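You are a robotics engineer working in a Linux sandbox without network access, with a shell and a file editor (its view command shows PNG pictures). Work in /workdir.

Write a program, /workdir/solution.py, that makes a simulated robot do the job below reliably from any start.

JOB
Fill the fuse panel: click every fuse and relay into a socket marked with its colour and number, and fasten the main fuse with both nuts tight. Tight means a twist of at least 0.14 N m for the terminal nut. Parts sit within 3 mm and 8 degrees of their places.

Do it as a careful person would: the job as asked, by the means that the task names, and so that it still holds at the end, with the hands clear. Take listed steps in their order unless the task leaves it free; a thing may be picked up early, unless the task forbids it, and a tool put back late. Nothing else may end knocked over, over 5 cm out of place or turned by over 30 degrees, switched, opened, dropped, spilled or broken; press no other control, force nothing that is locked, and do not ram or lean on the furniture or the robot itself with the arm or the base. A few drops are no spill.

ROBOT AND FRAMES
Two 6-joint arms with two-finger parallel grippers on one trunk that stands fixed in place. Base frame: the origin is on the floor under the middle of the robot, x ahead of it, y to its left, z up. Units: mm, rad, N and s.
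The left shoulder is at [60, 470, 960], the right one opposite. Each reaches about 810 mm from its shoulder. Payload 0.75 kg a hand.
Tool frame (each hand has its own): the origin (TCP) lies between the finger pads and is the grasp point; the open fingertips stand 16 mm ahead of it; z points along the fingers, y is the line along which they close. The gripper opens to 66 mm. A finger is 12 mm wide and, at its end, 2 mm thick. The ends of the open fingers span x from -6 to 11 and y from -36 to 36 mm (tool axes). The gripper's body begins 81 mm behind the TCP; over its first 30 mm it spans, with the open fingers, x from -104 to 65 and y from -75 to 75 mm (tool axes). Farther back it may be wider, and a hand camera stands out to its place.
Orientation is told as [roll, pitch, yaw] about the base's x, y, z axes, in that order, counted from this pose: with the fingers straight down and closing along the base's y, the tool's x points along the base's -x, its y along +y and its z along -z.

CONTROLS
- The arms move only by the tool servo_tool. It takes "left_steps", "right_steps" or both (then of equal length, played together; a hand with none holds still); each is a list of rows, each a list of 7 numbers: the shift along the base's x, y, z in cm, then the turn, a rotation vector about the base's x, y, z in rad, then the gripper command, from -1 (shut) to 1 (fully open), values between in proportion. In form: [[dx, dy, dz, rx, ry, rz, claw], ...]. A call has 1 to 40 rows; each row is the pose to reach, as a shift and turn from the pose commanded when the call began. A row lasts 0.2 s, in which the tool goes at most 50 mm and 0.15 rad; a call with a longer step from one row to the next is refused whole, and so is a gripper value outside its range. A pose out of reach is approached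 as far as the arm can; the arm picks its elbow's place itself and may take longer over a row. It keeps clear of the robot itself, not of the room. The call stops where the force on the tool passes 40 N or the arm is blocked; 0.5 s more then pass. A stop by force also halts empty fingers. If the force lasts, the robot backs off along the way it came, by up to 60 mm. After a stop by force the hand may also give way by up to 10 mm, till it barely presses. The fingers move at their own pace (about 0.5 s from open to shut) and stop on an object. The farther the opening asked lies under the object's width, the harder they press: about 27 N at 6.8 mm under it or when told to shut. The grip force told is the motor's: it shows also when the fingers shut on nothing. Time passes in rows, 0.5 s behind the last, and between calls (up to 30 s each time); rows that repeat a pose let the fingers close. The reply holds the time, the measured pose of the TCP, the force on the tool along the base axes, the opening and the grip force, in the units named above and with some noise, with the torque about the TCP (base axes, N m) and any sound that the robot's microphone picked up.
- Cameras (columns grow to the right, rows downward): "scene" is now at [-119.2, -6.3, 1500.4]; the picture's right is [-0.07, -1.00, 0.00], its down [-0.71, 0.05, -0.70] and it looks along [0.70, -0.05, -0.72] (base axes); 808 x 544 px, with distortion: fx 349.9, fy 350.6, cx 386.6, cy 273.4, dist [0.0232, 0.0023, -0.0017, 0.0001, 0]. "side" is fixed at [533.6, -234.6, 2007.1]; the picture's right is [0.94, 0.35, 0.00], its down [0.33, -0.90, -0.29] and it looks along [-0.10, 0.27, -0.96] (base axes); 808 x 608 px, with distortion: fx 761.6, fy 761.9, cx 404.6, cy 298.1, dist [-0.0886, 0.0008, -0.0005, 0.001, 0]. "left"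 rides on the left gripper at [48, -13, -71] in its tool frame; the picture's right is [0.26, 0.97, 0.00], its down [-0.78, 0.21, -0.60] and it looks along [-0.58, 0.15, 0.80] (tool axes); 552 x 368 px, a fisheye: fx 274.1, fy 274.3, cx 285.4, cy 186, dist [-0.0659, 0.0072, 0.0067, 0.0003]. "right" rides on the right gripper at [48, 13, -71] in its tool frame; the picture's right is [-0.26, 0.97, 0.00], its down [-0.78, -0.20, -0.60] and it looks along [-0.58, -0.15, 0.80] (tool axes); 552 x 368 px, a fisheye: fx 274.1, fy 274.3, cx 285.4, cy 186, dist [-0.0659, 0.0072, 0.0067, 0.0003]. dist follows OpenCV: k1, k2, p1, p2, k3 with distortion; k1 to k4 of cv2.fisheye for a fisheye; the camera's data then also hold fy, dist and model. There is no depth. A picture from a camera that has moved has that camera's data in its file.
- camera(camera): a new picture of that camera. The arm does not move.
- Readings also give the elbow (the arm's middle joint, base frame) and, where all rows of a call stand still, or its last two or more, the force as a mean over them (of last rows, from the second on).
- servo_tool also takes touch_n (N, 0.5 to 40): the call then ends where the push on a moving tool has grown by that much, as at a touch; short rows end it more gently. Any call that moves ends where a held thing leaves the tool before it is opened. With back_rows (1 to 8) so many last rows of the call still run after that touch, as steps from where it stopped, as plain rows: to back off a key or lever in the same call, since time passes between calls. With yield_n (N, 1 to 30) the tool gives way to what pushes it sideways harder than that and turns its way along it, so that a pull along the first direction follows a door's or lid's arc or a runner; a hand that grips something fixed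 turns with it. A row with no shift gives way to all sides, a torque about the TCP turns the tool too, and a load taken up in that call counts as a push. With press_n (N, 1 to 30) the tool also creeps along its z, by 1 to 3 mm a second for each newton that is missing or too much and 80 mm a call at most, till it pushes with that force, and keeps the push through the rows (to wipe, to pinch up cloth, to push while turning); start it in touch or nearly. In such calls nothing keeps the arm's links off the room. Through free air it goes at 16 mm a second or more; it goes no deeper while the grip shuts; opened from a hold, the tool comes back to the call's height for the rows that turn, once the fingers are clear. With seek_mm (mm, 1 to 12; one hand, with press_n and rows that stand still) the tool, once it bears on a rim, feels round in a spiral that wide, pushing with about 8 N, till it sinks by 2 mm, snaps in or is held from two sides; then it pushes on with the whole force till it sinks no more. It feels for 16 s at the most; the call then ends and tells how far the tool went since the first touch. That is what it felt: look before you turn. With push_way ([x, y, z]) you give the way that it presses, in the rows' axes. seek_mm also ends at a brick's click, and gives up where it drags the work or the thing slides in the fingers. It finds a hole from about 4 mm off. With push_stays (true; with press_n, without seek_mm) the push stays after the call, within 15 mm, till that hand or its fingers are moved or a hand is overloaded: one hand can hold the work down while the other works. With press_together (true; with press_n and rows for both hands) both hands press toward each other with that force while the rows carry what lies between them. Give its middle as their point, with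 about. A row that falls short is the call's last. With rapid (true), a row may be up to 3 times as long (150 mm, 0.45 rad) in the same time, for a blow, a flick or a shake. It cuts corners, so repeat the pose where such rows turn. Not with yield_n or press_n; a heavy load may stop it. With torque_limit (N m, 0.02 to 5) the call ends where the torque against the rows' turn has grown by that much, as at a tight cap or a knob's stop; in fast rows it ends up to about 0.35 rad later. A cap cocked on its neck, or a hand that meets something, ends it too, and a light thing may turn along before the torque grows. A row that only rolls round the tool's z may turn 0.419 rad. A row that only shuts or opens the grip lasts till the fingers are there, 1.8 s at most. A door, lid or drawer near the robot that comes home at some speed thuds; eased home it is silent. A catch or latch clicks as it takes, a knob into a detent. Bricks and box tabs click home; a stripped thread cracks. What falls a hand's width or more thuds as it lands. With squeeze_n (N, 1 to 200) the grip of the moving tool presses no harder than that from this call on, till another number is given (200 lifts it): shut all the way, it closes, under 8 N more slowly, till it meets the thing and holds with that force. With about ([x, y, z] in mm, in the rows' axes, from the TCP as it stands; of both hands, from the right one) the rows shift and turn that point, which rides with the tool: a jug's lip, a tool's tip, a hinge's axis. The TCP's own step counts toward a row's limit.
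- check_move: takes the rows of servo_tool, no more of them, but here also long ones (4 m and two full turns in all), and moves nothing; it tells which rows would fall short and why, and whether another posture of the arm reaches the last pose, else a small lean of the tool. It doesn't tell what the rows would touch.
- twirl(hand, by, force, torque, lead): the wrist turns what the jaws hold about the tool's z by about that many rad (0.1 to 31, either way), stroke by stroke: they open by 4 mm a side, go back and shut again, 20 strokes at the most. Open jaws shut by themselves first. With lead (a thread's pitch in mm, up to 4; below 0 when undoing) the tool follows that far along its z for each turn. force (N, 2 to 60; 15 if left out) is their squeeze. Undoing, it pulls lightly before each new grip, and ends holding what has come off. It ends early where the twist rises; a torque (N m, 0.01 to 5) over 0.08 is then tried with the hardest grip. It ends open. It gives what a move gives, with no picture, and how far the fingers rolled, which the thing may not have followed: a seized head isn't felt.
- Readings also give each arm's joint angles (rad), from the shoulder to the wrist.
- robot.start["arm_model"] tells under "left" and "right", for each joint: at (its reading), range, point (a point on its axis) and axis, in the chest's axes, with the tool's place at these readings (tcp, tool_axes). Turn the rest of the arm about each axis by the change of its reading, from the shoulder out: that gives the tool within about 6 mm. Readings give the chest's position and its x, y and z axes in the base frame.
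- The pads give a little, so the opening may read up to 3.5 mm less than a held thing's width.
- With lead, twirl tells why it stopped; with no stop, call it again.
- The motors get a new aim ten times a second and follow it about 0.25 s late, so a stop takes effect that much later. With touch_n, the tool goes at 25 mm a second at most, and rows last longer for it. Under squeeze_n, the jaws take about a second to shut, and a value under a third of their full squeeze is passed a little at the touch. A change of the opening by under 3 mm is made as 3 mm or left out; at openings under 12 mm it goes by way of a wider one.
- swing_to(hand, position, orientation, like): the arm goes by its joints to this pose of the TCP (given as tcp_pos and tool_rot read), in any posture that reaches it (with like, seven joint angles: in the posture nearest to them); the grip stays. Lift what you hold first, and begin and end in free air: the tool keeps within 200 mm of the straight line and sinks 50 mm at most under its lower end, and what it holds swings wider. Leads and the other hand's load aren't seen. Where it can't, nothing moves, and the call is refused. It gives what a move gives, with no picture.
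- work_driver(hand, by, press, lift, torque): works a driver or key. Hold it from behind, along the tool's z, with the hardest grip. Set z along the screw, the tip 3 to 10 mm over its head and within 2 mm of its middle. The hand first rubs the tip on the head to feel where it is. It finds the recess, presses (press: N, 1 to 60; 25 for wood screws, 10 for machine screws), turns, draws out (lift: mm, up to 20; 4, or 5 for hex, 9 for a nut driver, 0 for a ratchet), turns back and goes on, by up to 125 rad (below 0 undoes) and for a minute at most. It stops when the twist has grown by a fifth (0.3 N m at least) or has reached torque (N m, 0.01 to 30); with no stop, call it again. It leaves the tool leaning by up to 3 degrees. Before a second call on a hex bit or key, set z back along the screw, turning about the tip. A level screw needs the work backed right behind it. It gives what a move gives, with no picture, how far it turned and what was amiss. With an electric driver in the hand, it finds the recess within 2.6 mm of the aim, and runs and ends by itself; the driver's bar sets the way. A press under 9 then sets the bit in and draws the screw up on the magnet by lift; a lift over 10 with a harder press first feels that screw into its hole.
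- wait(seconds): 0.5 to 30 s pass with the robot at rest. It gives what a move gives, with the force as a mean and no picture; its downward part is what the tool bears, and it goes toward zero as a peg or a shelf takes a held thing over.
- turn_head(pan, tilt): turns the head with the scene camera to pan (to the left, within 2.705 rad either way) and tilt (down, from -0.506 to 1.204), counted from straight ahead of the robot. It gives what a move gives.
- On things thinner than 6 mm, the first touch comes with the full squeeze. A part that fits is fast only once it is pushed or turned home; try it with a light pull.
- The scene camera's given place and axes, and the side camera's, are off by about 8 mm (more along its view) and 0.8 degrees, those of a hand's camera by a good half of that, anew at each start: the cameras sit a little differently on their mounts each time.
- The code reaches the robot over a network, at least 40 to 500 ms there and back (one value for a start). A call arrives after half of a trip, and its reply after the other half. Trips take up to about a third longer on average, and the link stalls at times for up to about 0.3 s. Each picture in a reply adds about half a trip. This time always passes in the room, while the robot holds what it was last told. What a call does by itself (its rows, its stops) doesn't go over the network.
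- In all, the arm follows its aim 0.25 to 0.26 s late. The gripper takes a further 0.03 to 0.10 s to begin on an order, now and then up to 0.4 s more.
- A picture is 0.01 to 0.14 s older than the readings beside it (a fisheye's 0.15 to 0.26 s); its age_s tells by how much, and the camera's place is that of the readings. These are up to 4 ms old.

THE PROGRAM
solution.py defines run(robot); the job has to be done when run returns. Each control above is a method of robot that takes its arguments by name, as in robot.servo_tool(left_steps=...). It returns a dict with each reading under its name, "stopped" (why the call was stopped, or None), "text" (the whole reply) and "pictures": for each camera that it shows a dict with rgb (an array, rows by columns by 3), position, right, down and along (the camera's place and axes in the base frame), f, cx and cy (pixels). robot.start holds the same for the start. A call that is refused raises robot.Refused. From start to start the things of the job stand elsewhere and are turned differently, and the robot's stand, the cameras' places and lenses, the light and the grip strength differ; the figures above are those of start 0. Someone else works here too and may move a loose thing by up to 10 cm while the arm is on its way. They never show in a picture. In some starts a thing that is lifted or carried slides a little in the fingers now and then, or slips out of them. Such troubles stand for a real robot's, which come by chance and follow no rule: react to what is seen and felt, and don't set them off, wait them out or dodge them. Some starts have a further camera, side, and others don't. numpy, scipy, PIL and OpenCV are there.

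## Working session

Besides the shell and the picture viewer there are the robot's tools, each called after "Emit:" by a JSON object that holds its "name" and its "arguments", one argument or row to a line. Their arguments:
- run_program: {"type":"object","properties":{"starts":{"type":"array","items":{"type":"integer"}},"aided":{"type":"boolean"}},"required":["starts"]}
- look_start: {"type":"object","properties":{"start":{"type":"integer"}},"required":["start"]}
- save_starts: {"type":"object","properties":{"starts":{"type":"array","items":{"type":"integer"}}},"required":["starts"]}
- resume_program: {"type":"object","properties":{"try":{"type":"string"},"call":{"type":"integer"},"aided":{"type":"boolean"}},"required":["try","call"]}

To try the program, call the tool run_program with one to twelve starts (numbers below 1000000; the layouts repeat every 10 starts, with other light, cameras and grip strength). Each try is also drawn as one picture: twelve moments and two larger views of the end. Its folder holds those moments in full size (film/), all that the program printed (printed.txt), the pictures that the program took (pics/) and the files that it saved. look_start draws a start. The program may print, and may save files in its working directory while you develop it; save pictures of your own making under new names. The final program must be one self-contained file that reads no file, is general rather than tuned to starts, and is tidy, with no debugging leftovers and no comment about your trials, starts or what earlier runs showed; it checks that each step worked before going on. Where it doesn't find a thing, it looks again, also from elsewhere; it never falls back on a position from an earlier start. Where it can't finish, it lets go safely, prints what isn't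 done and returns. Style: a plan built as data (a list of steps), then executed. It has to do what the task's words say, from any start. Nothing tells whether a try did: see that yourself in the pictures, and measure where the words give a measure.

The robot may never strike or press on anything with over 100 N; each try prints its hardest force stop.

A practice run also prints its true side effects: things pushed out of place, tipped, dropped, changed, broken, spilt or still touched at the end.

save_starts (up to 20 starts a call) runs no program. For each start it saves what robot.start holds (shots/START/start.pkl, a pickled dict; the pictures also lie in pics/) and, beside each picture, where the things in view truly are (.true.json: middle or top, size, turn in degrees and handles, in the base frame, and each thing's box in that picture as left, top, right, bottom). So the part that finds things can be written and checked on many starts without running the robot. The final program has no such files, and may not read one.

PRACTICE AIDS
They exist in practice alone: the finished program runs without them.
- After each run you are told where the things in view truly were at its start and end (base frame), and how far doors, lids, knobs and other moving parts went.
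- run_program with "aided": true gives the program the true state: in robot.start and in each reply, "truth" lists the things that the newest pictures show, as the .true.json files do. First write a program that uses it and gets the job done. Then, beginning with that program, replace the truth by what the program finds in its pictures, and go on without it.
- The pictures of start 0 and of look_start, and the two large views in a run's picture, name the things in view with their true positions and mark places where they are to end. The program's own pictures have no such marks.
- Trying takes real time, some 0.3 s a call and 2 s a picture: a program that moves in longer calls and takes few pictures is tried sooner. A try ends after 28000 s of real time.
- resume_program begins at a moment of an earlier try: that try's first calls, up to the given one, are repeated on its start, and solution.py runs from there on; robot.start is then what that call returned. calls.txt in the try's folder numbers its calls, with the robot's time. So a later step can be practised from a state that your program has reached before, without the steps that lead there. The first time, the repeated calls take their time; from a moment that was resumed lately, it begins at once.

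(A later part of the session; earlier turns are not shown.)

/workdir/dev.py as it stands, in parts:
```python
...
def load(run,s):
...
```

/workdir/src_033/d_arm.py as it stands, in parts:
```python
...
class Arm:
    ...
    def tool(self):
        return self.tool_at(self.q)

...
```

View /workdir/v/o.png

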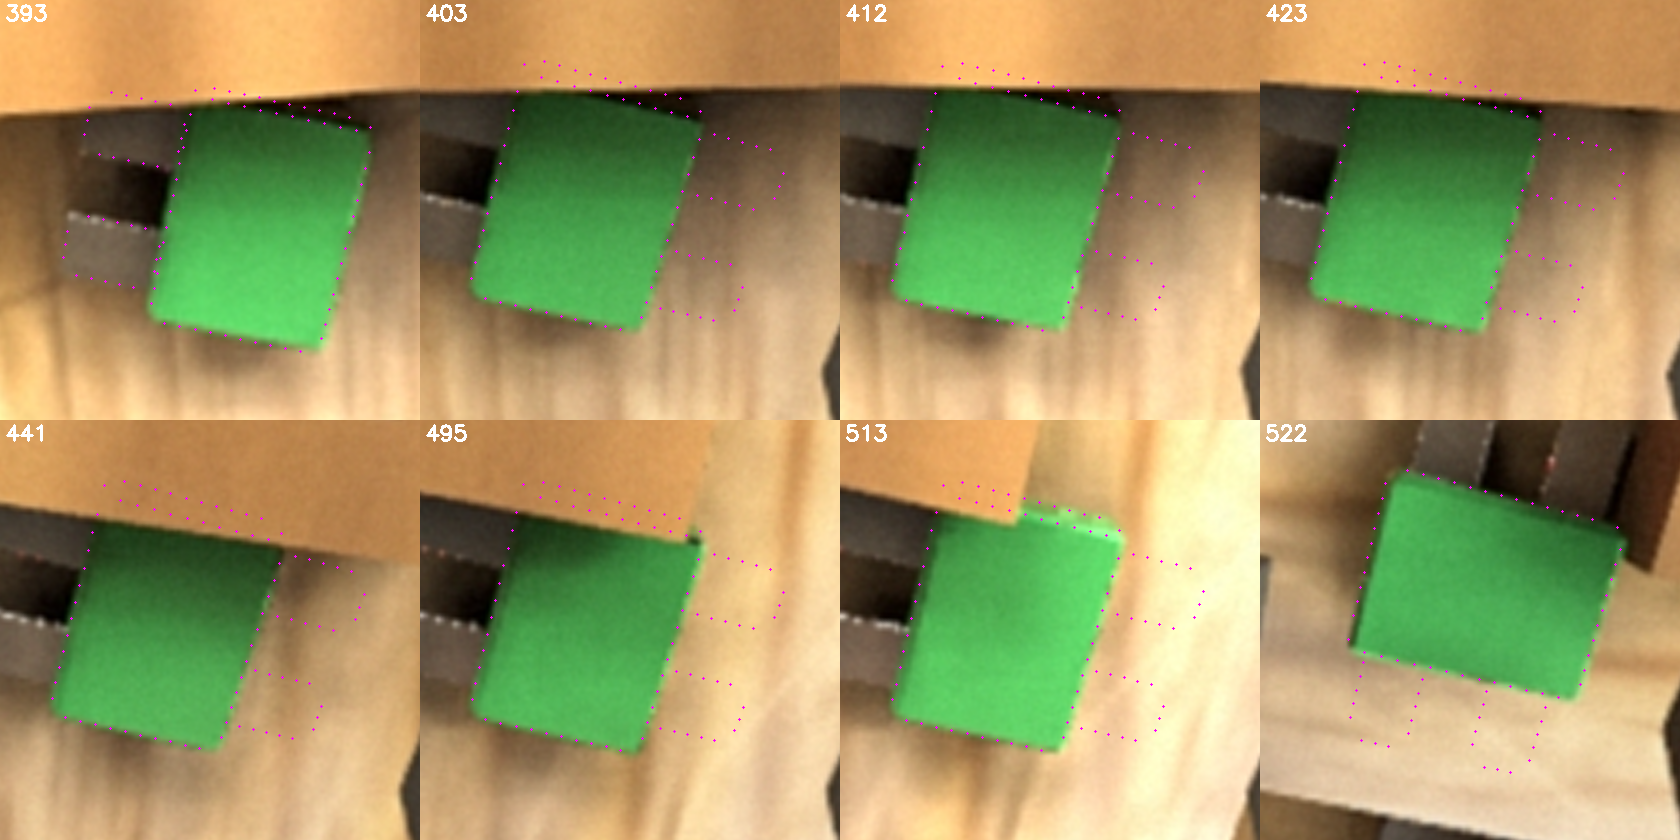

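```bash
cd /workdir && cat > t86.py <<'E'
from dev import *
import glob
rows=[]
for d in sorted(glob.glob('runs/03[0-4]_start*')):
    try: L=pickle.load(open(d+'/log.pkl','rb'))
    except Exception: continue
    ev=[l.split() for l in open(d+'/ev.txt')]
    n0=[int(e[0]) for e in ev if len(e)>3 and e[2]=='STEP' and e[3]=='click'][:1]
    if not n0: continue
    for m in L['V']:
        if m['n']>n0[0] and m.get('placed'):
            g,s,x=m['pf']; tool=m['tool']; w=tool[:3,:3]@x[3:]; v=tool[:3,:3]@x[:3]
            rows.append((np.degrees(np.hypot(*w[:2])),abs(np.degrees(w[2])),abs(v[2]),np.hypot(*v[:2]),d[5:],m['n'],g,s))
A=np.array([r[:4] for r in rows]); print(len(A)); print(np.percentile(A,[50,90,99,99.9],axis=0).round(2))
for k in range(4):
    print('by',['tilt','yaw','z','xy'][k])
    for r in sorted(rows,key=lambda r:-r[k])[:9]: print('  ',np.round(r[:4],1),r[4:])
E
python3 t86.py; python3 ov.py full 34 75 319 336 341 385; cat src/c_view.py | sed -n 95,193p
```

```text
4309
[[0.09 0.05 0.18 0.29]
 [0.24 0.15 0.63 0.84]
 [0.49 0.55 2.54 3.73]
 [1.28 0.93 4.71 7.5 ]]
by tilt
   [ 7.2  0.9  1.1 10.8] ('034_start75', 319, 79, 88)
   [1.6 0.6 2.9 0.8] ('030_start47', 627, 70, 99)
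   [1.6 0.6 2.7 2.3] ('034_start75', 349, 90, 146)
   [1.3 0.  6.2 1.6] ('030_start47', 1801, 63, 65)
   [1.3 0.4 2.3 3.4] ('034_start75', 382, 160, 187)
   [1.2 0.  3.  0.4] ('034_start75', 372, 97, 148)
   [1.1 1.3 2.  9.5] ('034_start75', 341, 95, 145)
   [1.1 0.1 2.2 2.3] ('034_start75', 357, 104, 158)
   [0.9 0.7 0.3 0.9] ('030_start47', 370, 115, 190)
by yaw
   [ 0.1  4.4  0.1 16.7] ('030_start41', 1090, 141, 146)
   [ 0.1  4.2  0.4 13.7] ('030_start48', 1150, 130, 130)
   [1.1 1.3 2.  9.5] ('034_start75', 341, 95, 145)
   [0.3 1.  1.4 6.6] ('033_start63', 1369, 40, 40)
   [0.4 0.9 0.4 1.3] ('030_start47', 1655, 248, 259)
   [0.5 0.9 1.  2.7] ('030_start47', 684, 336, 349)
   [0.1 0.9 0.3 1.2] ('030_start47', 741, 245, 274)
   [0.3 0.9 0.4 3.1] ('030_start47', 666, 315, 326)
   [0.1 0.9 0.8 4.6] ('030_start47', 772, 336, 348)
by z
   [0.5 0.2 6.8 4. ] ('030_start47', 1794, 88, 88)
   [0.8 0.1 6.8 0.9] ('030_start47', 1797, 39, 39)
   [1.3 0.  6.2 1.6] ('030_start47', 1801, 63, 65)
   [0.8 0.7 4.9 4.7] ('030_start47', 720, 87, 138)
   [0.2 0.8 4.7 3.5] ('030_start47', 752, 140, 182)
   [0.6 0.5 4.6 0.3] ('030_start47', 485, 84, 95)
   [0.3 0.2 4.5 0.9] ('030_start47', 1744, 106, 110)
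   [0.5 0.1 4.4 5.4] ('030_start47', 483, 91, 102)
   [0.3 0.1 4.3 0.6] ('030_start47', 1813, 110, 115)
by xy
   [ 0.1  4.4  0.1 16.7] ('030_start41', 1090, 141, 146)
   [ 0.1  4.2  0.4 13.7] ('030_start48', 1150, 130, 130)
   [ 7.2  0.9  1.1 10.8] ('034_start75', 319, 79, 88)
   [1.1 1.3 2.  9.5] ('034_start75', 341, 95, 145)
   [0.8 0.  2.5 7.9] ('030_start47', 680, 358, 388)
   [0.3 1.  1.4 6.6] ('033_start63', 1369, 40, 40)
   [0.3 0.3 2.8 6.3] ('030_start47', 1833, 52, 52)
   [0.5 0.4 2.  6.1] ('030_start47', 432, 111, 120)
   [0.1 0.1 1.5 5.7] ('030_start47', 1773, 53, 54)

def ground(xs, ys, z):
    x, y = np.meshgrid(xs, ys, indexing="ij")
    return np.stack([x, y, np.full(x.shape, float(z))], -1)


def normals(view, T, edges):
    """Pixels of the edge points and their outward normals in the picture."""
    P = apply(T, edges[:, 0])
    at = view.project(P)
    along = view.project(P + 0.1 * edges[:, 1] @ T[:3, :3].T) - at
    out = view.project(P + 0.1 * edges[:, 2] @ T[:3, :3].T) - at
    n = unit(along[:, ::-1] * (1, -1))
    return at, n * np.where((n * out).sum(1) < 0, -1, 1)[:, None]


def find_steps(image, at, n, reach):
    """Offset and height of the clearest step along each normal: a fall in a one-channel image, else any change."""
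    s = np.arange(-reach - 1, reach + 1.01, 0.5)
    values = sample(image, at[:, None] + n[:, None] * s[None, :, None])
    step = values[:, :-2] - values[:, 2:]
    if step.ndim == 3:
        step = norm(step, axis=2) / np.sqrt(step.shape[2])
    seen = np.isfinite(step).all(1) & (values.reshape(len(at), -1) < GLARE).any(1)
    step = np.nan_to_num(step)
    inner = step[:, 1:-1]
    peak = (inner >= step[:, :-2]) & (inner >= step[:, 2:])
    i = (inner * peak * np.exp(-0.5 * (s[2:-2] / reach) ** 2)).argmax(1) + 1
    k = np.arange(len(i))
    low, top, high = step[k, i - 1], step[k, i], step[k, i + 1]
    offset = s[1:-1][i] + 0.5 * np.clip(0.5 * (low - high) / np.minimum(low - 2 * top + high, -1e-6), -1, 1)
    return offset, np.where(seen, top * peak[k, i - 1], np.nan)


class Fit:
    """Result of `align`: correction X, its information matrix, and how many edge points bear it out."""

    def __init__(self, X, information, good, seen):
        self.X, self.information, self.good, self.seen = X, information, good, seen
        self.support = good / max(seen, 1)


def align(sights, sigma, X=None, reaches=(4, 2.5, 1.5, 1.5), floor=0.35):
    """Finds the small motion X that lays models on pictures. A sight is (view, image, T, edges), seen at T @ X."""
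    X, sights = np.eye(4) if X is None else X, [sight for sight in sights if len(sight[3])]
    if not sights:
        return Fit(X, np.zeros((6, 6)), 0, 0)
    prior = np.diag(np.r_[1 / np.asarray(sigma, float) ** 2, 1 / 0.25 ** 2])
    swell = 0.0
    for reach in reaches:
        found, seen = [], 0
        for view, image, T, edges in sights:
            at, n = normals(view, T @ X, edges)
            offset, height = find_steps(image, at, n, reach)
            ok = np.nan_to_num(height) > floor
            seen += np.isfinite(height).sum()
            found.append((view, T, edges[ok, 0], (at + n * offset[:, None])[ok], n[ok], height[ok]))
        for _ in range(3):
            rows, misses, weights = [], [], []
            for view, T, P, target, n, height in found:
                Q = apply(T @ X, P)
                at = view.project(Q)
                G = np.stack([((view.project(Q + 0.01 * d) - at) * n).sum(1) / 0.01 for d in (T @ X)[:3, :3].T], 1)
                rows.append(np.c_[G, np.cross(P, G), np.ones(len(P))])
                misses.append(((at - target) * n).sum(1) + swell)
                weights.append(np.minimum(1, height / (3 * floor)))
            J, miss = np.concatenate(rows), np.concatenate(misses)
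            w = np.concatenate(weights) / (1 + (4 * miss / reach) ** 2) / 0.45 ** 2
            H = J.T @ (J * w[:, None])
            step = -np.linalg.solve(H + prior, J.T @ (w * miss) + prior @ np.r_[untwist(X), swell])
            X, swell = X @ twist(step), swell + step[6]
    information = H[:6, :6] - np.outer(H[:6, 6], H[:6, 6]) / (H[6, 6] + prior[6, 6])
    return Fit(X, information, int((np.abs(miss) < 0.8).sum()), int(seen))


def search(sights, sigma, seed=0, gap=2.0, cap=2.5, count=2500):
    """Wide search for the motion that gives most contrast across the edges; a start for `align`."""
    rng = np.random.default_rng(seed)
    sigma = np.asarray(sigma, float)
    outward = [normals(view, T, edges)[1] for view, _, T, edges in sights]
    best, spread = np.zeros(6), np.eye(6)
    for turn in range(7):
        tries = best + rng.normal(size=(count if turn == 0 else 400, 6)) @ spread.T
        tries[0] = best
        R = Rotation.from_rotvec(tries[:, 3:] * sigma[3:]).as_matrix()
        score = -0.5 * cap * (tries ** 2).sum(1)
        for (view, image, T, edges), n in zip(sights, outward):
            at = view.project(apply(T, edges[:, 0] @ R.transpose(0, 2, 1) + (tries[:, :3] * sigma[:3])[:, None]))
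            half = n * gap * (1.3 - 0.1 * turn)
            step = sample(image, at - half) - sample(image, at + half)
            if step.ndim == 3:
                step = norm(step, axis=2) / np.sqrt(step.shape[2])
            score += np.nan_to_num(np.clip(step, -cap, cap), nan=0.2 * cap).sum(1)
        top = tries[np.argsort(-score)[:20]]
        best = top[0]
        spread = np.linalg.cholesky(0.7 * (top - best).T @ (top - best) / len(top) + 0.1 * spread @ spread.T)
    return twist(best * sigma)
```

View /workdir/v/o.png

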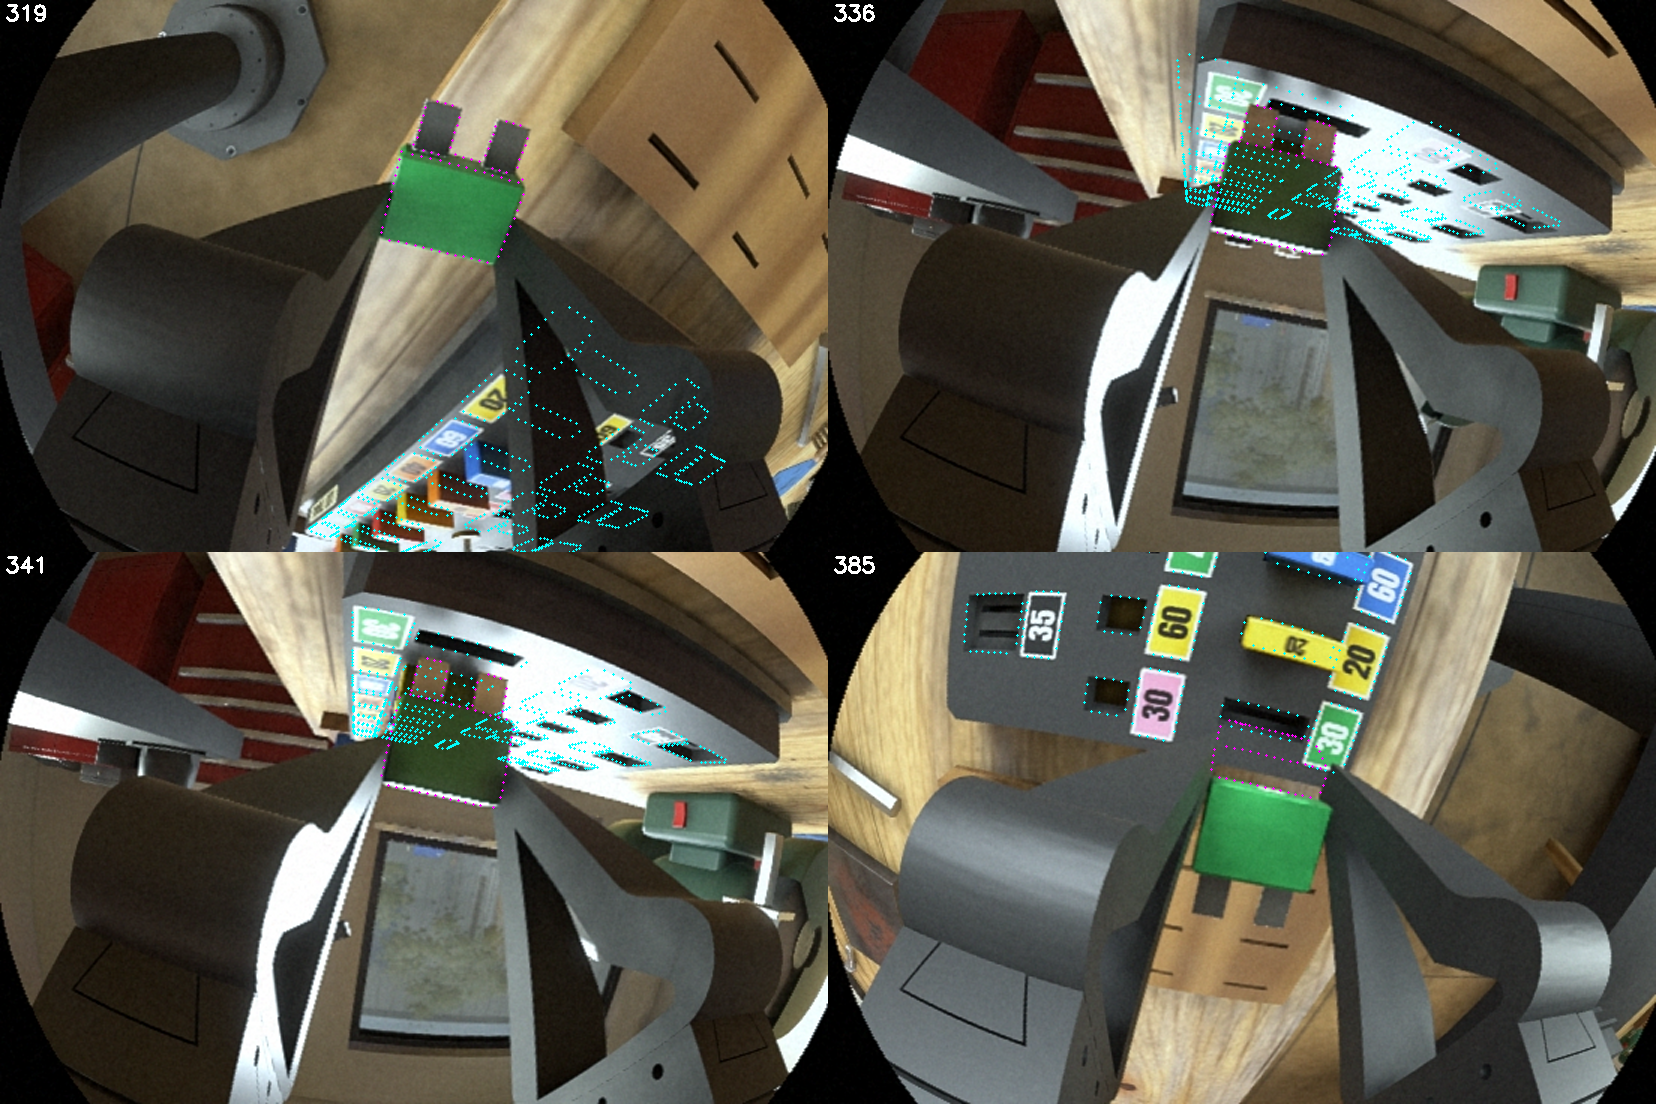

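```bash
cd /workdir && cat src/h_look.py
```

```text
# ----------------------------------------------------------------------------------------------
# Finding and measuring things in the hand cameras' pictures.
# ----------------------------------------------------------------------------------------------

# Ranges of hue (degrees), saturation and brightness, with the panel's grey taken as neutral and of brightness 1.
ANY = (-999, 999)
COLOURS = {
    "red": ((-8, 14), (0.42, 9), (0.6, 99)), "orange": ((18, 38), (0.61, 9), (1.1, 99)),
    "yellow": ((46, 70), (0.47, 9), (1.0, 99)), "green": ((95, 165), (0.22, 9), (0.6, 99)),
    "blue": ((195, 240), (0.28, 9), (0.7, 99)), "pink": ((-60, -4), (0.15, 0.56), (0.9, 99)),
    "white": (ANY, (-1, 0.2), (1.7, 99)), "black": (ANY, (-1, 0.28), (-1, 1.25)),
    "brass": ((35, 48), (0.6, 9), (0.7, 99)), "copper": ((14, 27), (0.55, 9), (0.6, 2.4)),
    "metal": (ANY, (-1, 0.27), (0.7, 99)), "ink": (ANY, (-1, 0.35), (-1, 99)),
}
BLEACHED = {"orange": ((18, 44), (0.46, 9), (1.7, 99)), "yellow": ((47, 75), (0.22, 9), (1.7, 99)),
            "pink": ((-60, 2), (0.06, 0.56), (1.7, 99)), "green": ((85, 165), (0.14, 9), (1.5, 99))}
# Hue and saturation of the labels that bear a light number, and of those that bear a dark one.
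LIGHT_INK = {"green": (130, 0.34), "blue": (215, 0.39), "red": (5, 0.49), "black": (0, 0)}
DARK_INK = {"yellow": (53, 0.53), "orange": (31, 0.53), "pink": (335, 0.23), "white": (0, 0)}
LEVEL_DOUBT, LEANING_DOUBT = (2.5, 2.5, 0.8, 0.005, 0.005, 0.07), (2.5, 2.5, 3.0, 0.12, 0.12, 0.08)
HELD_DOUBT, SLID_DOUBT = (2, 0.2, 3, 0.006, 0.008, 0.008), (3, 0.4, 3, 0.02, 0.12, 0.03)
SURE, LIKELY = 0.92, 0.75                   # merits of a pose
NUT_DOUBT = (0.7, 0.7, 1.2, 0.02, 0.02, 0.001)
TRIM = {"blade": "metal", "relay": "metal", "main": "copper"}


def seen_values(views, images, P, solids=()):
    """For each picture, the values of an image made from it at these points; NaN where a point does not show."""
    values = np.array([sample(image, view.pixels(P)) for view, image in zip(views, images)])
    values[~np.array([shows(view, P, solids) for view in views])] = np.nan
    return values


def panel_grey(views):
    """A grey as bright as the panel's top, with the tint that the light gives to the main fuse's white label."""
    images = [view.rgb for view in views]
    panel = seen_values(views, images, ground((-28, 22, 78), range(-20, 111, 10), 0))
    patch = ground(np.linspace(-3.5, 3.5, 8), np.linspace(-20, 20, 40), 0)
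    label = seen_values(views, images, patch + (*LABELS[-1][:2], 0))
    white = label[label.max(-1) < 240].mean(0) * (0.99, 1, 1.04)
    return np.float32(white / white.mean() * np.nanmedian(panel.mean(-1)))


def likeness(view, colour):
    """How well each pixel has this colour, from 0 to 1. A bright patch that stands out may be bleached by glare."""
    if colour not in view.likeness:
        rgb = cv2.GaussianBlur(view.rgb, (0, 0), 0.7) / view.neutral
        hsv = cv2.cvtColor(rgb, cv2.COLOR_RGB2HSV)
        hsv[..., 0] = (hsv[..., 0] + 70) % 360 - 70
        hsv[..., 1] *= np.minimum(hsv[..., 2] / 0.75, 1)

        def within(ranges):
            low, high = np.array(ranges, np.float32).T
            return np.clip(0.5 + (np.minimum(hsv - low, high - hsv) / np.float32([4, 0.06, 0.3])).min(2), 0, 1)
        match = within(COLOURS[colour])
        if colour in BLEACHED:
            tint = 255 * rgb / (rgb.sum(2, keepdims=True) + 0.01)
            around = cv2.resize(cv2.medianBlur(np.uint8(tint[::3, ::3]), 41), tint.shape[1::-1])
            match = np.maximum(match, np.minimum(within(BLEACHED[colour]), norm(tint - around, axis=2) / 8 - 1))
        view.likeness[colour] = np.uint8(255 * match)
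    return view.likeness[colour] / np.float32(255)


def chroma(hue, saturation):
    return saturation * np.exp(1j * np.radians(hue))


def read_labels(views):
    """The colour of each socket's label: by whether its number is light or dark, and by its tint where not clipped."""
    patch = ground(np.linspace(-5.5, 5.5, 16), np.linspace(-9.5, 9.5, 26), 0)
    images, neutrals = [view.rgb for view in views], np.array([view.neutral for view in views])[:, None, None]
    colours = []
    for _, _, label in SOCKETS:
        raw = seen_values(views, images, patch + (*label, 0))
        rgb = raw / neutrals
        tint = chroma(*cv2.cvtColor(rgb[raw.max(-1) < 240].mean(0)[None, None], cv2.COLOR_RGB2HSV)[0, 0, :2])
        grey, margin = rgb.mean(-1), np.abs(patch[..., 1]) > 7.5
        ink = np.nanmedian(grey[:, np.abs(patch[..., 1]) < 5.5].mean(1) / grey[:, margin].mean(1))
        choices = LIGHT_INK if ink > 1 else DARK_INK
        colours.append(min(choices, key=lambda colour: abs(tint - chroma(*choices[colour]))))
    return colours


def find_holder(views, sign, room):
    """The wooden holder on one side of the panel: a rectangle with clear edges that is redder than the bench."""
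    xs, ys = np.arange(-170, 230, 2.0), np.arange(-200, 200, 2.0) + 270 * sign
    P, others = ground(xs, ys, HOLDER_TOP), [room.panel]
    images = [np.log(cv2.GaussianBlur(view.rgb + 5, (0, 0), 1) / view.neutral) for view in views]
    values = seen_values(views, images, P, others)
    values[:, room.area.distance(P) > 25] = np.nan
    if np.isfinite(values).any(0).mean() < 0.15:
        return None
    top = np.take_along_axis(np.sort(values, 0), np.isfinite(values).sum(0)[None] // 2, 0)[0]
    redness = top[..., 0] - top[..., 1]
    bench, wood = np.nanpercentile(redness, (40, 90))
    red = np.nan_to_num(np.clip(4 * (redness - bench) / (wood - bench) - 2, -1, 1), nan=-0.5).astype(np.float32)
    slopes = np.nan_to_num(np.stack(np.gradient(top, axis=(0, 1)), -1))
    groove = np.clip(ndimage.black_tophat(np.nan_to_num(top[..., 0]), 4) / 0.35, 0, 1)
    best = (0.0, None, None)
    shapes = [(size, slots, yaw) for size, slots in HOLDERS for yaw in np.radians(range(0, 360 if slots else 180, 2))]
    for size, slots, yaw in shapes:
        Q = (ground(*[np.arange(-62, 63) * 2.0] * 2, 0) @ rz(yaw))[..., :2]
        depth = np.divide(size, 2) - np.abs(Q)
        scores = averaged(red, depth.min(2) > 0)
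        grooves = np.any([(np.abs(Q - slot) < (12, 1.3)).all(2) for slot in slots], 0)
        scores += averaged(groove, grooves) if slots else 0.4
        if scores.max() + 1.5 > best[0]:
            for k in (0, 1):
                side = np.clip(1 - np.abs(depth[..., k]) / 2.5, 0, 1) * (depth[..., 1 - k] > 0)
                scores += averaged(np.minimum(norm(slopes @ rz(yaw)[:2, k], axis=2) / 0.15, 1), side)
        i, j = np.unravel_index(scores.argmax(), scores.shape)
        if scores[i, j] > best[0]:
            best = (scores[i, j], size, pose(rz(yaw), P[i, j]))
    score, size, T = best
    if score < 1.6:
        return None
    holder = Solid((-size[0] / 2, -size[1] / 2, BENCH - HOLDER_TOP), (size[0] / 2, size[1] / 2, 0), T=T)
    return fit_holder(holder, views, others)[0]


def fit_holder(holder, views, others):
    """The holder with the outline of its top laid on the pictures, and the fit."""
    T, edges = holder.T @ shift(0, 0, holder.half[2]), rectangle(0, 0, *2 * holder.half[:2])
    visible = [shows(view, apply(T, edges[:, 0]), others) for view in views]
    sights = [(view, view.colour(0.8), view.T @ T, edges[some]) for view, some in zip(views, visible) if some.sum() > 10]
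    sigma = (12, 12, 0.01, 1e-4, 1e-4, 0.1)
    fit = align(sights, np.divide(sigma, 5), reaches=(7, 5, 3, 2, 2), floor=0.2)
    for X in [shift(-12, 0, 0), shift(12, 0, 0), search(sights, sigma, gap=3, cap=0.8)] if len(sights) > 2 else []:
        other = align(sights, sigma, X, (7, 5, 3, 2, 2), 0.2)
        fit = other if other.good > 1.08 * fit.good + 5 and other.support > 0.5 else fit
    return holder.at(T @ fit.X @ inv(T)), fit


def fit_part(kind, T, views, solids, frame, sigma):
    """Fits a part's pose to pictures; `sigma` bounds the correction along and about the axes of `frame`."""
    images, F = [view.colour() for view in views], inv(frame) @ T

    def sights(X):
        now, found = frame @ X @ F, []
        for view, image in zip(views, images):
            edges = part_edges(kind, apply(inv(now), view.eye))
            P = apply(now, edges[:, 0])
            edges = edges[in_sight(view.eye, P, solids) & past_fingers(view, P)]
            found += [(view, image, view.T @ frame, moved(F, edges))] if len(edges) else []
        return found

    expected = sights(np.eye(4))
    rough = [align(expected, sigma, X, (3, 2, 1.5), 0.2) for X in (None, search(expected, sigma, cap=1.5, count=1200))]
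    fit = max((align(sights(fit.X), sigma, fit.X, (1.5, 1.5), 0.2) for fit in rough), key=lambda fit: fit.good)
    return frame @ fit.X @ F, fit


def fit_held(part, view, solids, trust):
    """The pose of a part in the fingers. A picture tells little of its distance: that share of a change is taken."""
    ray, T = FINGERTIP - view.mount[:3, 3], view.tool @ part.H
    frame = view.tool @ pose(ry(np.arctan2(ray[0], ray[2])), FINGERTIP)
    found, fit = fit_part(part.kind, T, [view], solids, frame, HELD_DOUBT)
    if fit.support < 0.6:
        turns = [a * EY for a in np.linspace(-0.9, 0.9, 7)] + [a * frame[:3, :3].T @ T[:3, 2] for a in (-0.8, 0.8)]
        slid = max((fit_part(part.kind, frame @ pose(rot(turn)) @ inv(frame) @ T, [view], solids, frame, SLID_DOUBT)
                    for turn in turns), key=lambda found: found[1].good)
        if slid[1].support > fit.support + 0.2 and slid[1].good > fit.good:
            return slid
    across, _, along = fit.X[:3, 3]
    return shift(frame[:3, 2] * along * (min(0.8, trust + 0.15 * abs(across)) - 1)) @ found, fit


def overturned(part, T):
    body = SOLIDS[part.kind][0].T
    return T @ body @ pose(rx(np.pi)) @ inv(body)


def upside_down(part, T, views, solids):
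    """Whether a cartridge shows its number on the end that was taken for its foot, or none on the other."""
    votes = 0
    for view, (end, sign) in itertools.product(views, ((T, 1), (overturned(part, T), -1))):
        P = apply(end, ground(*[np.linspace(-4, 4, 12)] * 2, BODY[part.kind][2]).reshape(-1, 3))
        values = sample(view.grey(), view.pixels(P[in_sight(view.eye, P, solids) & past_fingers(view, P)]))
        if unit(view.eye - P[0]) @ end[:3, 2] > 0.45 and (values < GLARE).sum() > 100:
            spread = np.subtract(*np.nanpercentile(values, (90, 10)))
            votes += sign * (int(spread > 1.0) - int(spread < 0.45))
    return votes < 0


def blobs(views, room, colour, masks, most=14):
    """Places on the bench where this colour shows, the likeliest first."""
    found = []
    for view, known in zip(views, masks):
        patch = ((likeness(view, colour) > 0.5) & known).astype(np.uint8)
        depth = cv2.distanceTransform(cv2.morphologyEx(patch, cv2.MORPH_CLOSE, np.ones((5, 5), np.uint8)), cv2.DIST_L2, 3)
        depth = cv2.GaussianBlur(depth, (0, 0), 1.5)
        for row, column in np.argwhere((depth > 2.2) & (depth == ndimage.maximum_filter(depth, 17))):
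            ray = view.ray(column, row)
            P = view.eye + ray * ((np.arange(36, BENCH, -2.0) - view.eye[2]) / min(ray[2], -0.01))[:, None]
            p = P[np.argmax(P[:, 2] < room.height(P) + 10)]
            radius = depth[row, column] * norm(p - view.eye) / view.f[0]
            if ray[2] < -0.45 and radius < 24 and room.area.distance(p) < 10:
                found.append((*p, min(radius, 6) / max(norm(p - view.eye), 150)))
    found, places = np.array(found).reshape(-1, 4), []
    while len(found) and len(places) < most:
        near = norm(found[:, None, :2] - found[:, :2], axis=2) < 14
        group = near[(near @ found[:, 3]).argmax()]
        places.append(np.average(found[group, :3], 0, found[group, 3]))
        found = found[~group]
    return places


def unexplained(view, room, colour, but=None):
    """Mask of the pixels that neither the fingers, a known part nor a label of this colour account for."""
    solids = room.solids(but)[len(room.supports()) + 1:]
    solids += [Solid((x - a / 2, y - b / 2, 0), (x + a / 2, y + b / 2, 0.1))
               for (x, y, a, b), label in zip(LABELS, room.labels + ["white"]) if colour in (label, "white")]
    if colour == "black":
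        solids += [room.panel, room.skirt]
    known = ~view.hidden
    for solid in solids:
        corners = apply(view.T, solid.points(40))
        if (corners[:, 2] > 10).sum() > 3:
            known &= ~view.cover(corners[corners[:, 2] > 10], 1)
    return known


def disc(radius):
    return (np.hypot(*np.indices([2 * radius + 1] * 2) - radius) <= radius).astype(np.uint8)


def blurred(image, kernel):
    return cv2.filter2D(np.float32(image), -1, kernel, borderType=cv2.BORDER_CONSTANT)


def averaged(image, weights):
    return blurred(image, weights / weights.sum())


class Outline:
    """Judges poses of a part near a place by how its silhouette covers the pixels that have its colours."""

    def __init__(self, kind, colour, place, views, masks, room):
        self.kind, self.place, self.floor, self.windows = kind, place, float(room.height(place)), []
        around = place + ground(*[np.linspace(-16, 16, 5)] * 2, 3)
        merits = [shows(view, around, room.supports()[1:], 400).mean() * -unit(place - view.eye)[2] / norm(place - view.eye)
                  for view in views]
        self.views = [views[k] for k in np.argsort(merits)[::-1][:4] if merits[k] > 0.25 * max(merits)]
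        for view in self.views:
            zoom = norm(place - view.eye) / view.f[0]
            warp = np.c_[np.eye(2) * zoom, 60 - zoom * view.pixels(place)]
            known, body, ink, trim = (cv2.warpAffine(np.float32(image), warp, (120, 120)) for image in (
                masks[views.index(view)], likeness(view, colour), likeness(view, "ink"),
                likeness(view, TRIM.get(kind, colour))))
            rays = view.ray(*((np.indices((120, 120))[::-1].T - warp[:, 2]) / zoom).T)
            for solid in room.supports()[1:]:
                top = solid.T[2, 3] + solid.half[2]
                if top > self.floor + 1:
                    known *= solid.distance(view.eye + rays * (top - view.eye[2]) / np.minimum(rays[..., 2:], -0.01)) > 0.5
            printed = np.minimum(cv2.morphologyEx(body, cv2.MORPH_CLOSE, disc(9)), 1 if kind == "main" else ink)
            body = cv2.morphologyEx(np.maximum(body, printed), cv2.MORPH_CLOSE, disc(2))
            self.windows.append((view, warp, (2 * body - 1) * known, (2 * trim - 1) * known, known))

    def best(self, R, sunk=0.0):
        """The best score and pose with these axes, for a part that stands so deep in its support."""
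        T = shift(0, 0, -sunk) @ resting(self.kind, R, *self.place[:2], self.floor)
        middle = (T @ SOLIDS[self.kind][0].T)[:3, 3]
        middles = self.place * (1, 1, 0) + np.array([ground(*[np.arange(-21, 22, 1.5)] * 2, middle[2] + rise)
                                                     for rise in ((0,) if sunk else (0, -12, -6, 5, 10))])
        total = np.zeros(middles.shape[:-1] + (2,))
        for view, warp, body, trim, known in self.windows:
            masks = np.zeros((3, 85, 85), np.uint8)
            for mask, solid in zip(masks, SOLIDS[self.kind]):
                P = np.maximum(apply(T, solid.points(99)), (-np.inf, -np.inf, self.floor))
                corners = (view.pixels(P) - view.pixels(middle)) * warp[0, 0] + 42
                cv2.fillConvexPoly(mask, cv2.convexHull((8 * corners).astype(np.int32)), 1, shift=3)
            inner = masks[0] if self.kind in TRIM else masks.max(0)
            ring, rest = cv2.dilate(inner, disc(4)) > inner, masks.max(0) > inner
            kernel = 0.5 * inner / max(inner.sum(), 1) - 0.5 * ring / max(ring.sum(), 1)
            scores = blurred(body, kernel)
            if not sunk and rest.any():
                scores += blurred(trim, 0.2 * rest / max(rest.sum(), 150))
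            both = np.dstack([scores, blurred(known, np.abs(kernel))])
            total += np.nan_to_num(sample(both, view.pixels(middles) @ warp[:, :2].T + warp[:, 2]))
        heights = middles[..., 2]
        scores = total[..., 0] / (total[..., 1] + 0.3) - 0.03 * (heights != middle[2]) - (heights < BENCH + 3)
        index = np.unravel_index(scores.argmax(), scores.shape)
        return scores[index], shift(middles[index] - middle) @ T, sunk

    def level(self, faces):
        """The best level pose for each way to rest, best first."""
        ways = [(face, period, 0) for face, period in FACES[self.kind][:faces]]
        if self.kind in SUNK and abs(self.floor - HOLDER_TOP) < 1:
            ways.append((*FACES[self.kind][0], SUNK[self.kind]))
        found = []
        for face, period, sunk in ways:
            best = max((self.best(rz(yaw) @ face, sunk) for yaw in np.radians(range(0, period, 20))), key=first)
            found.append(self.climb(best, [0.12 * EZ, 0.05 * EZ]) if best[0] > 0.3 and period > 1 else best)
        return sorted(found, key=first, reverse=True)

    def tipped(self):
        """The best few poses that are tipped out of a way to rest."""
        found = []
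        for face, period in FACES[self.kind]:
            tries = [self.best(rz(yaw) @ rot(tip) @ face) for yaw in np.radians(range(0, period, 30))
                     for tip in 0.35 * np.array([EX, -EX, EY, -EY])]
            found += sorted(tries, key=first, reverse=True)[:2 if found else 7]
        return [self.climb(way, [0.25 * EZ, 0.12 * EZ]) for way in found]

    def climb(self, best, turns):
        for turn in turns:
            best = max([best] + [self.best(rot(s * turn) @ best[1][:3, :3], best[2]) for s in (-1, 1)], key=first)
        return best


def measure(part, outline, room, way, level):
    """Lays a pose that the silhouette suggests on the edges; returns its merit, the pose and whether it is level."""
    (score, T, sunk), solids, body = way, room.solids(part), SOLIDS[part.kind][0].T
    if level:
        T = shift(0, 0, room.height((T @ body)[:3, 3]) - sunk - apply(T, part.points(99))[:, 2].min()) @ T
    for doubt in [LEVEL_DOUBT] if level else [LEANING_DOUBT] * 2:
        T, fit = fit_part(part.kind, T, outline.views, solids, shift((T @ body)[:3, 3]), doubt)
    middle, gap = (T @ body)[:3, 3], room.gaps(apply(T, part.points(6)), part).min()
    merit = fit.good / (fit.seen + 8) + 0.5 * score - 0.06 * (not level) - 0.03 * max(0, abs(gap + sunk) - 3) * (not sunk)
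    merit -= 0.1 * sum(norm(middle - phantom) < 15 for phantom in part.phantoms)
    if part.kind == "cartridge" and upside_down(part, T, outline.views, solids):
        T = overturned(part, T)
    return merit * room.vacant(middle, part), T, level


def detect(part, views, room, least, thorough=True, near=None):
    """Looks for a part where no other known part is; gives it its pose if it shows with at least this merit."""
    masks, found = [unexplained(view, room, part.colour, part) for view in views], [(0.0, None, True, None)]
    for place in blobs(views, room, "green" if part.kind == "main" else part.colour, masks) if near is None else [near]:
        outline = Outline(part.kind, part.colour, place, views, masks, room)
        ways = outline.level(None if thorough else 1) if outline.views else []
        fits = [measure(part, outline, room, way, True) for way in ways if way[0] > max(0.35, ways[0][0] - 0.12)]
        found += [(*max(fits, key=first), outline)] if fits else []
        if found[-1][0] > SURE + 0.15:
            break
    found.sort(key=first, reverse=True)
    best = found[0][:3]
    for merit, _, _, outline in found[:3]:
        if thorough and best[0] < SURE - 0.05 and merit > 0.42:
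            best = max([best] + [measure(part, outline, room, way, False) for way in outline.tipped()], key=first)
    if best[0] > least:
        _, part.T, part.level = best
    return best[0] > least
```

```bash
cd /workdir && cp -r src src_034 && cat ed.py && cat >> t85.py <<'E'
T=[r for r in rows if not r[0]]
print(len(T),'other picks; rise pct',np.percentile([r[7] for r in T],[0,1,5,25,50,75,100]))
for r in sorted(T,key=lambda r:r[7])[:8]: print(r[1:])
E
python3 t85.py | tail -9; grep -n "elusive\|0\.82\|SURE\|LIKELY" src/*.py x_dev.py | cut -c1-170; for s in runs/03[0-4]_start*; do grep -A1 -h "TRACKFAIL" $s/ev.txt | grep -h undetected | awk -v s=$s '{print s,$1,$4,$5,$6}'; done | grep -v "start71" | awk '{split($5,a,","); if (a[1]>0.7) print}' | head -30
```

```text
def sub(f,a,b):
    f='/workdir/'+(f if '/' in f or f.endswith('.py') else 'src/'+f+'.py'); s=open(f).read(); assert s.count(a)==1,(f,s.count(a),a); open(f,'w').write(s.replace(a,b))
def between(f,a,b,new):
    f='/workdir/'+(f if '/' in f or f.endswith('.py') else 'src/'+f+'.py'); s=open(f).read(); assert s.count(a)==1,(f,s.count(a),a); i=s.index(a); j=len(s) if b is None else s.index(b,i+1); open(f,'w').write(s[:i]+new+s[j:])
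448 other picks; rise pct [15.3   19.582 22.435 24.975 26.4   27.5   29.8  ]
('030_start45', 887, 'main', 'left', 'lean27h', 'az-138', 15.3, 29.5, -2.5, '68/109', 2.0, [0.8, 0.68])
('033_start63', 882, 'main', 'right', 'lean42h', 'az-179', 17.3, 33.7, -5.8, '43/61', 2.2, [0.6, 0.67])
('030_start45', 861, 'cartridge', 'left', 'lean33h', 'az120', 18.6, 44.4, -5.7, '26/33', 0.1, [0.86, 0.76])
('030_start43', 1010, 'main', 'right', 'lean48l', 'az179', 19.2, 40.6, -3.8, '40/67', -0.3, [0.71, 0.59])
('030_start45', 821, 'cartridge', 'left', 'lean33h', 'az120', 19.3, 43.4, -5.6, '30/35', 0.8, [0.88, 0.84])
('030_start45', 740, 'cartridge', 'left', 'lean33h', 'az120', 19.9, 47.3, -4.9, '24/33', 1.0, [0.82, 0.94])
('034_start73', 904, 'main', 'right', 'lean42h', 'az180', 20.5, 46.4, -4.6, '47/53', 0.9, [0.67, 0.68])
('030_start45', 780, 'cartridge', 'left', 'lean33h', 'az120', 21.2, 46.9, -4.4, '26/34', 1.7, [0.71, 0.71])
src/g_plan.py:13:        self.elusive = False                # it is there, but shows badly from close by
src/h_look.py:22:SURE, LIKELY = 0.92, 0.75                   # merits of a pose
src/h_look.py:334:        if found[-1][0] > SURE + 0.15:
src/h_look.py:339:        if thorough and best[0] < SURE - 0.05 and merit > 0.42:
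src/k_job.py:167:            self.take_stock([part for part in self.room.parts if part.T is None], LIKELY)
src/k_job.py:202:            detect(part, self.views, self.room, SURE, thorough=False)
src/k_job.py:231:        rounds = (45, 130, 0.82), (130, 170, 0.82), (np.inf, 190, 0.82), (np.inf, 150, LIKELY)
src/l_hands.py:45:        if (self.track(part, [view], scale, 0.3 if part.elusive else 0.55)
src/l_hands.py:46:                or detect(part, [view], self.room, SURE, thorough=False, near=place)):
src/l_hands.py:50:        part.elusive = norm(part.middle - place) < 4
src/l_hands.py:77:        part.tries, part.phantoms, part.elusive = 0, [], False
runs/030_start41 504 black relay 0.79,0.63
runs/030_start41 566 red cartridge 0.85
runs/030_start43 644 blue relay 0.72
runs/030_start45 160 yellow blade 0.88,0.71,0.54
runs/030_start45 306 yellow blade 0.72
runs/030_start45 426 green blade 0.91
runs/030_start45 430 green blade 0.88
runs/030_start47 808 black relay 0.85,0.85,0.58
runs/030_start47 1607 white relay 0.79,0.49,0.39
runs/030_start47 1685 black main 0.75
runs/031_start58 576 black main 0.75
runs/033_start63 869 black main 0.85
runs/034_start73 393 green blade 0.85
runs/034_start75 452 blue relay 0.80
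runs/034_start78 191 red blade 0.79
```

```bash
cd /workdir && cat ck.py | head -30; ls runs/034_start73/c*.pkl | head -40 | tr '\n' ' '; cat > t87.py <<'E'
from ck import *
from ov import views,getlog
E
sed -n 1,25p t77.py
```

```text
from dev import *
_G=globals()
class Up(pickle.Unpickler):
    def persistent_load(s,p): return None if p=='robot' else _G[p[2:]]
def ck(run,s,n):
    job=Up(open(f'/workdir/runs/{run:03d}_start{s}/c{n}.pkl','rb')).load()[0]
    for p in job.room.parts: p.__dict__={**Part(0,0).__dict__,**p.__dict__}
    for a in job.arms: a.push=np.zeros(3)
    return job
def tdesc(T): return 'lean%.0f%s az%.0f'%(np.degrees(np.arccos(np.clip(-T[2,2],-1,1))),'h' if T[2,0]>0 else 'l',np.degrees(heading(-T[:3,2])))
def r1(x,n=1): return ','.join(f'{v:.{n}f}' for v in np.ravel(x))
runs/034_start73/c0.pkl runs/034_start73/c110.pkl runs/034_start73/c144.pkl runs/034_start73/c1474.pkl runs/034_start73/c177.pkl runs/034_start73/c1832.pkl runs/034_start73/c208.pkl runs/034_start73/c238.pkl runs/034_start73/c271.pkl runs/034_start73/c29.pkl runs/034_start73/c302.pkl runs/034_start73/c391.pkl runs/034_start73/c5.pkl runs/034_start73/c53.pkl runs/034_start73/c550.pkl runs/034_start73/c596.pkl runs/034_start73/c630.pkl runs/034_start73/c664.pkl runs/034_start73/c699.pkl runs/034_start73/c732.pkl runs/034_start73/c770.pkl runs/034_start73/c813.pkl runs/034_start73/c847.pkl runs/034_start73/c882.pkl runs/034_start73/c915.pkl from ck import *
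for run,s,n in ((31,47,1250),(31,53,1167),(30,40,941)):
    job=ck(run,s,n); nuts=[p for p in job.room.parts if p.kind=='nut']
    for k,p in enumerate(nuts): p.T=p.home=shift(*STUDS[k],NUT_SEAT)
    for nut in nuts:
        arm,G,az,op=plan_strokes(job.room,job.arms,nut)
        down=shift(*nut.home[:2,3],NUT_SEAT); tools=np.array([down@pose(rz(a))@G for a in az])
        print(s,arm.side,tdesc(G),op,np.degrees(az).round(0))
        for o in (op,):
            P=apply_each(tools,finger_points(o,np.arange(16,-10,-1.),7).reshape(-1,3)); print('  ',o,job.room.gaps(P,nut).min(1).round(1))
        print('   slack',arm.slack(tools).round(0))
```

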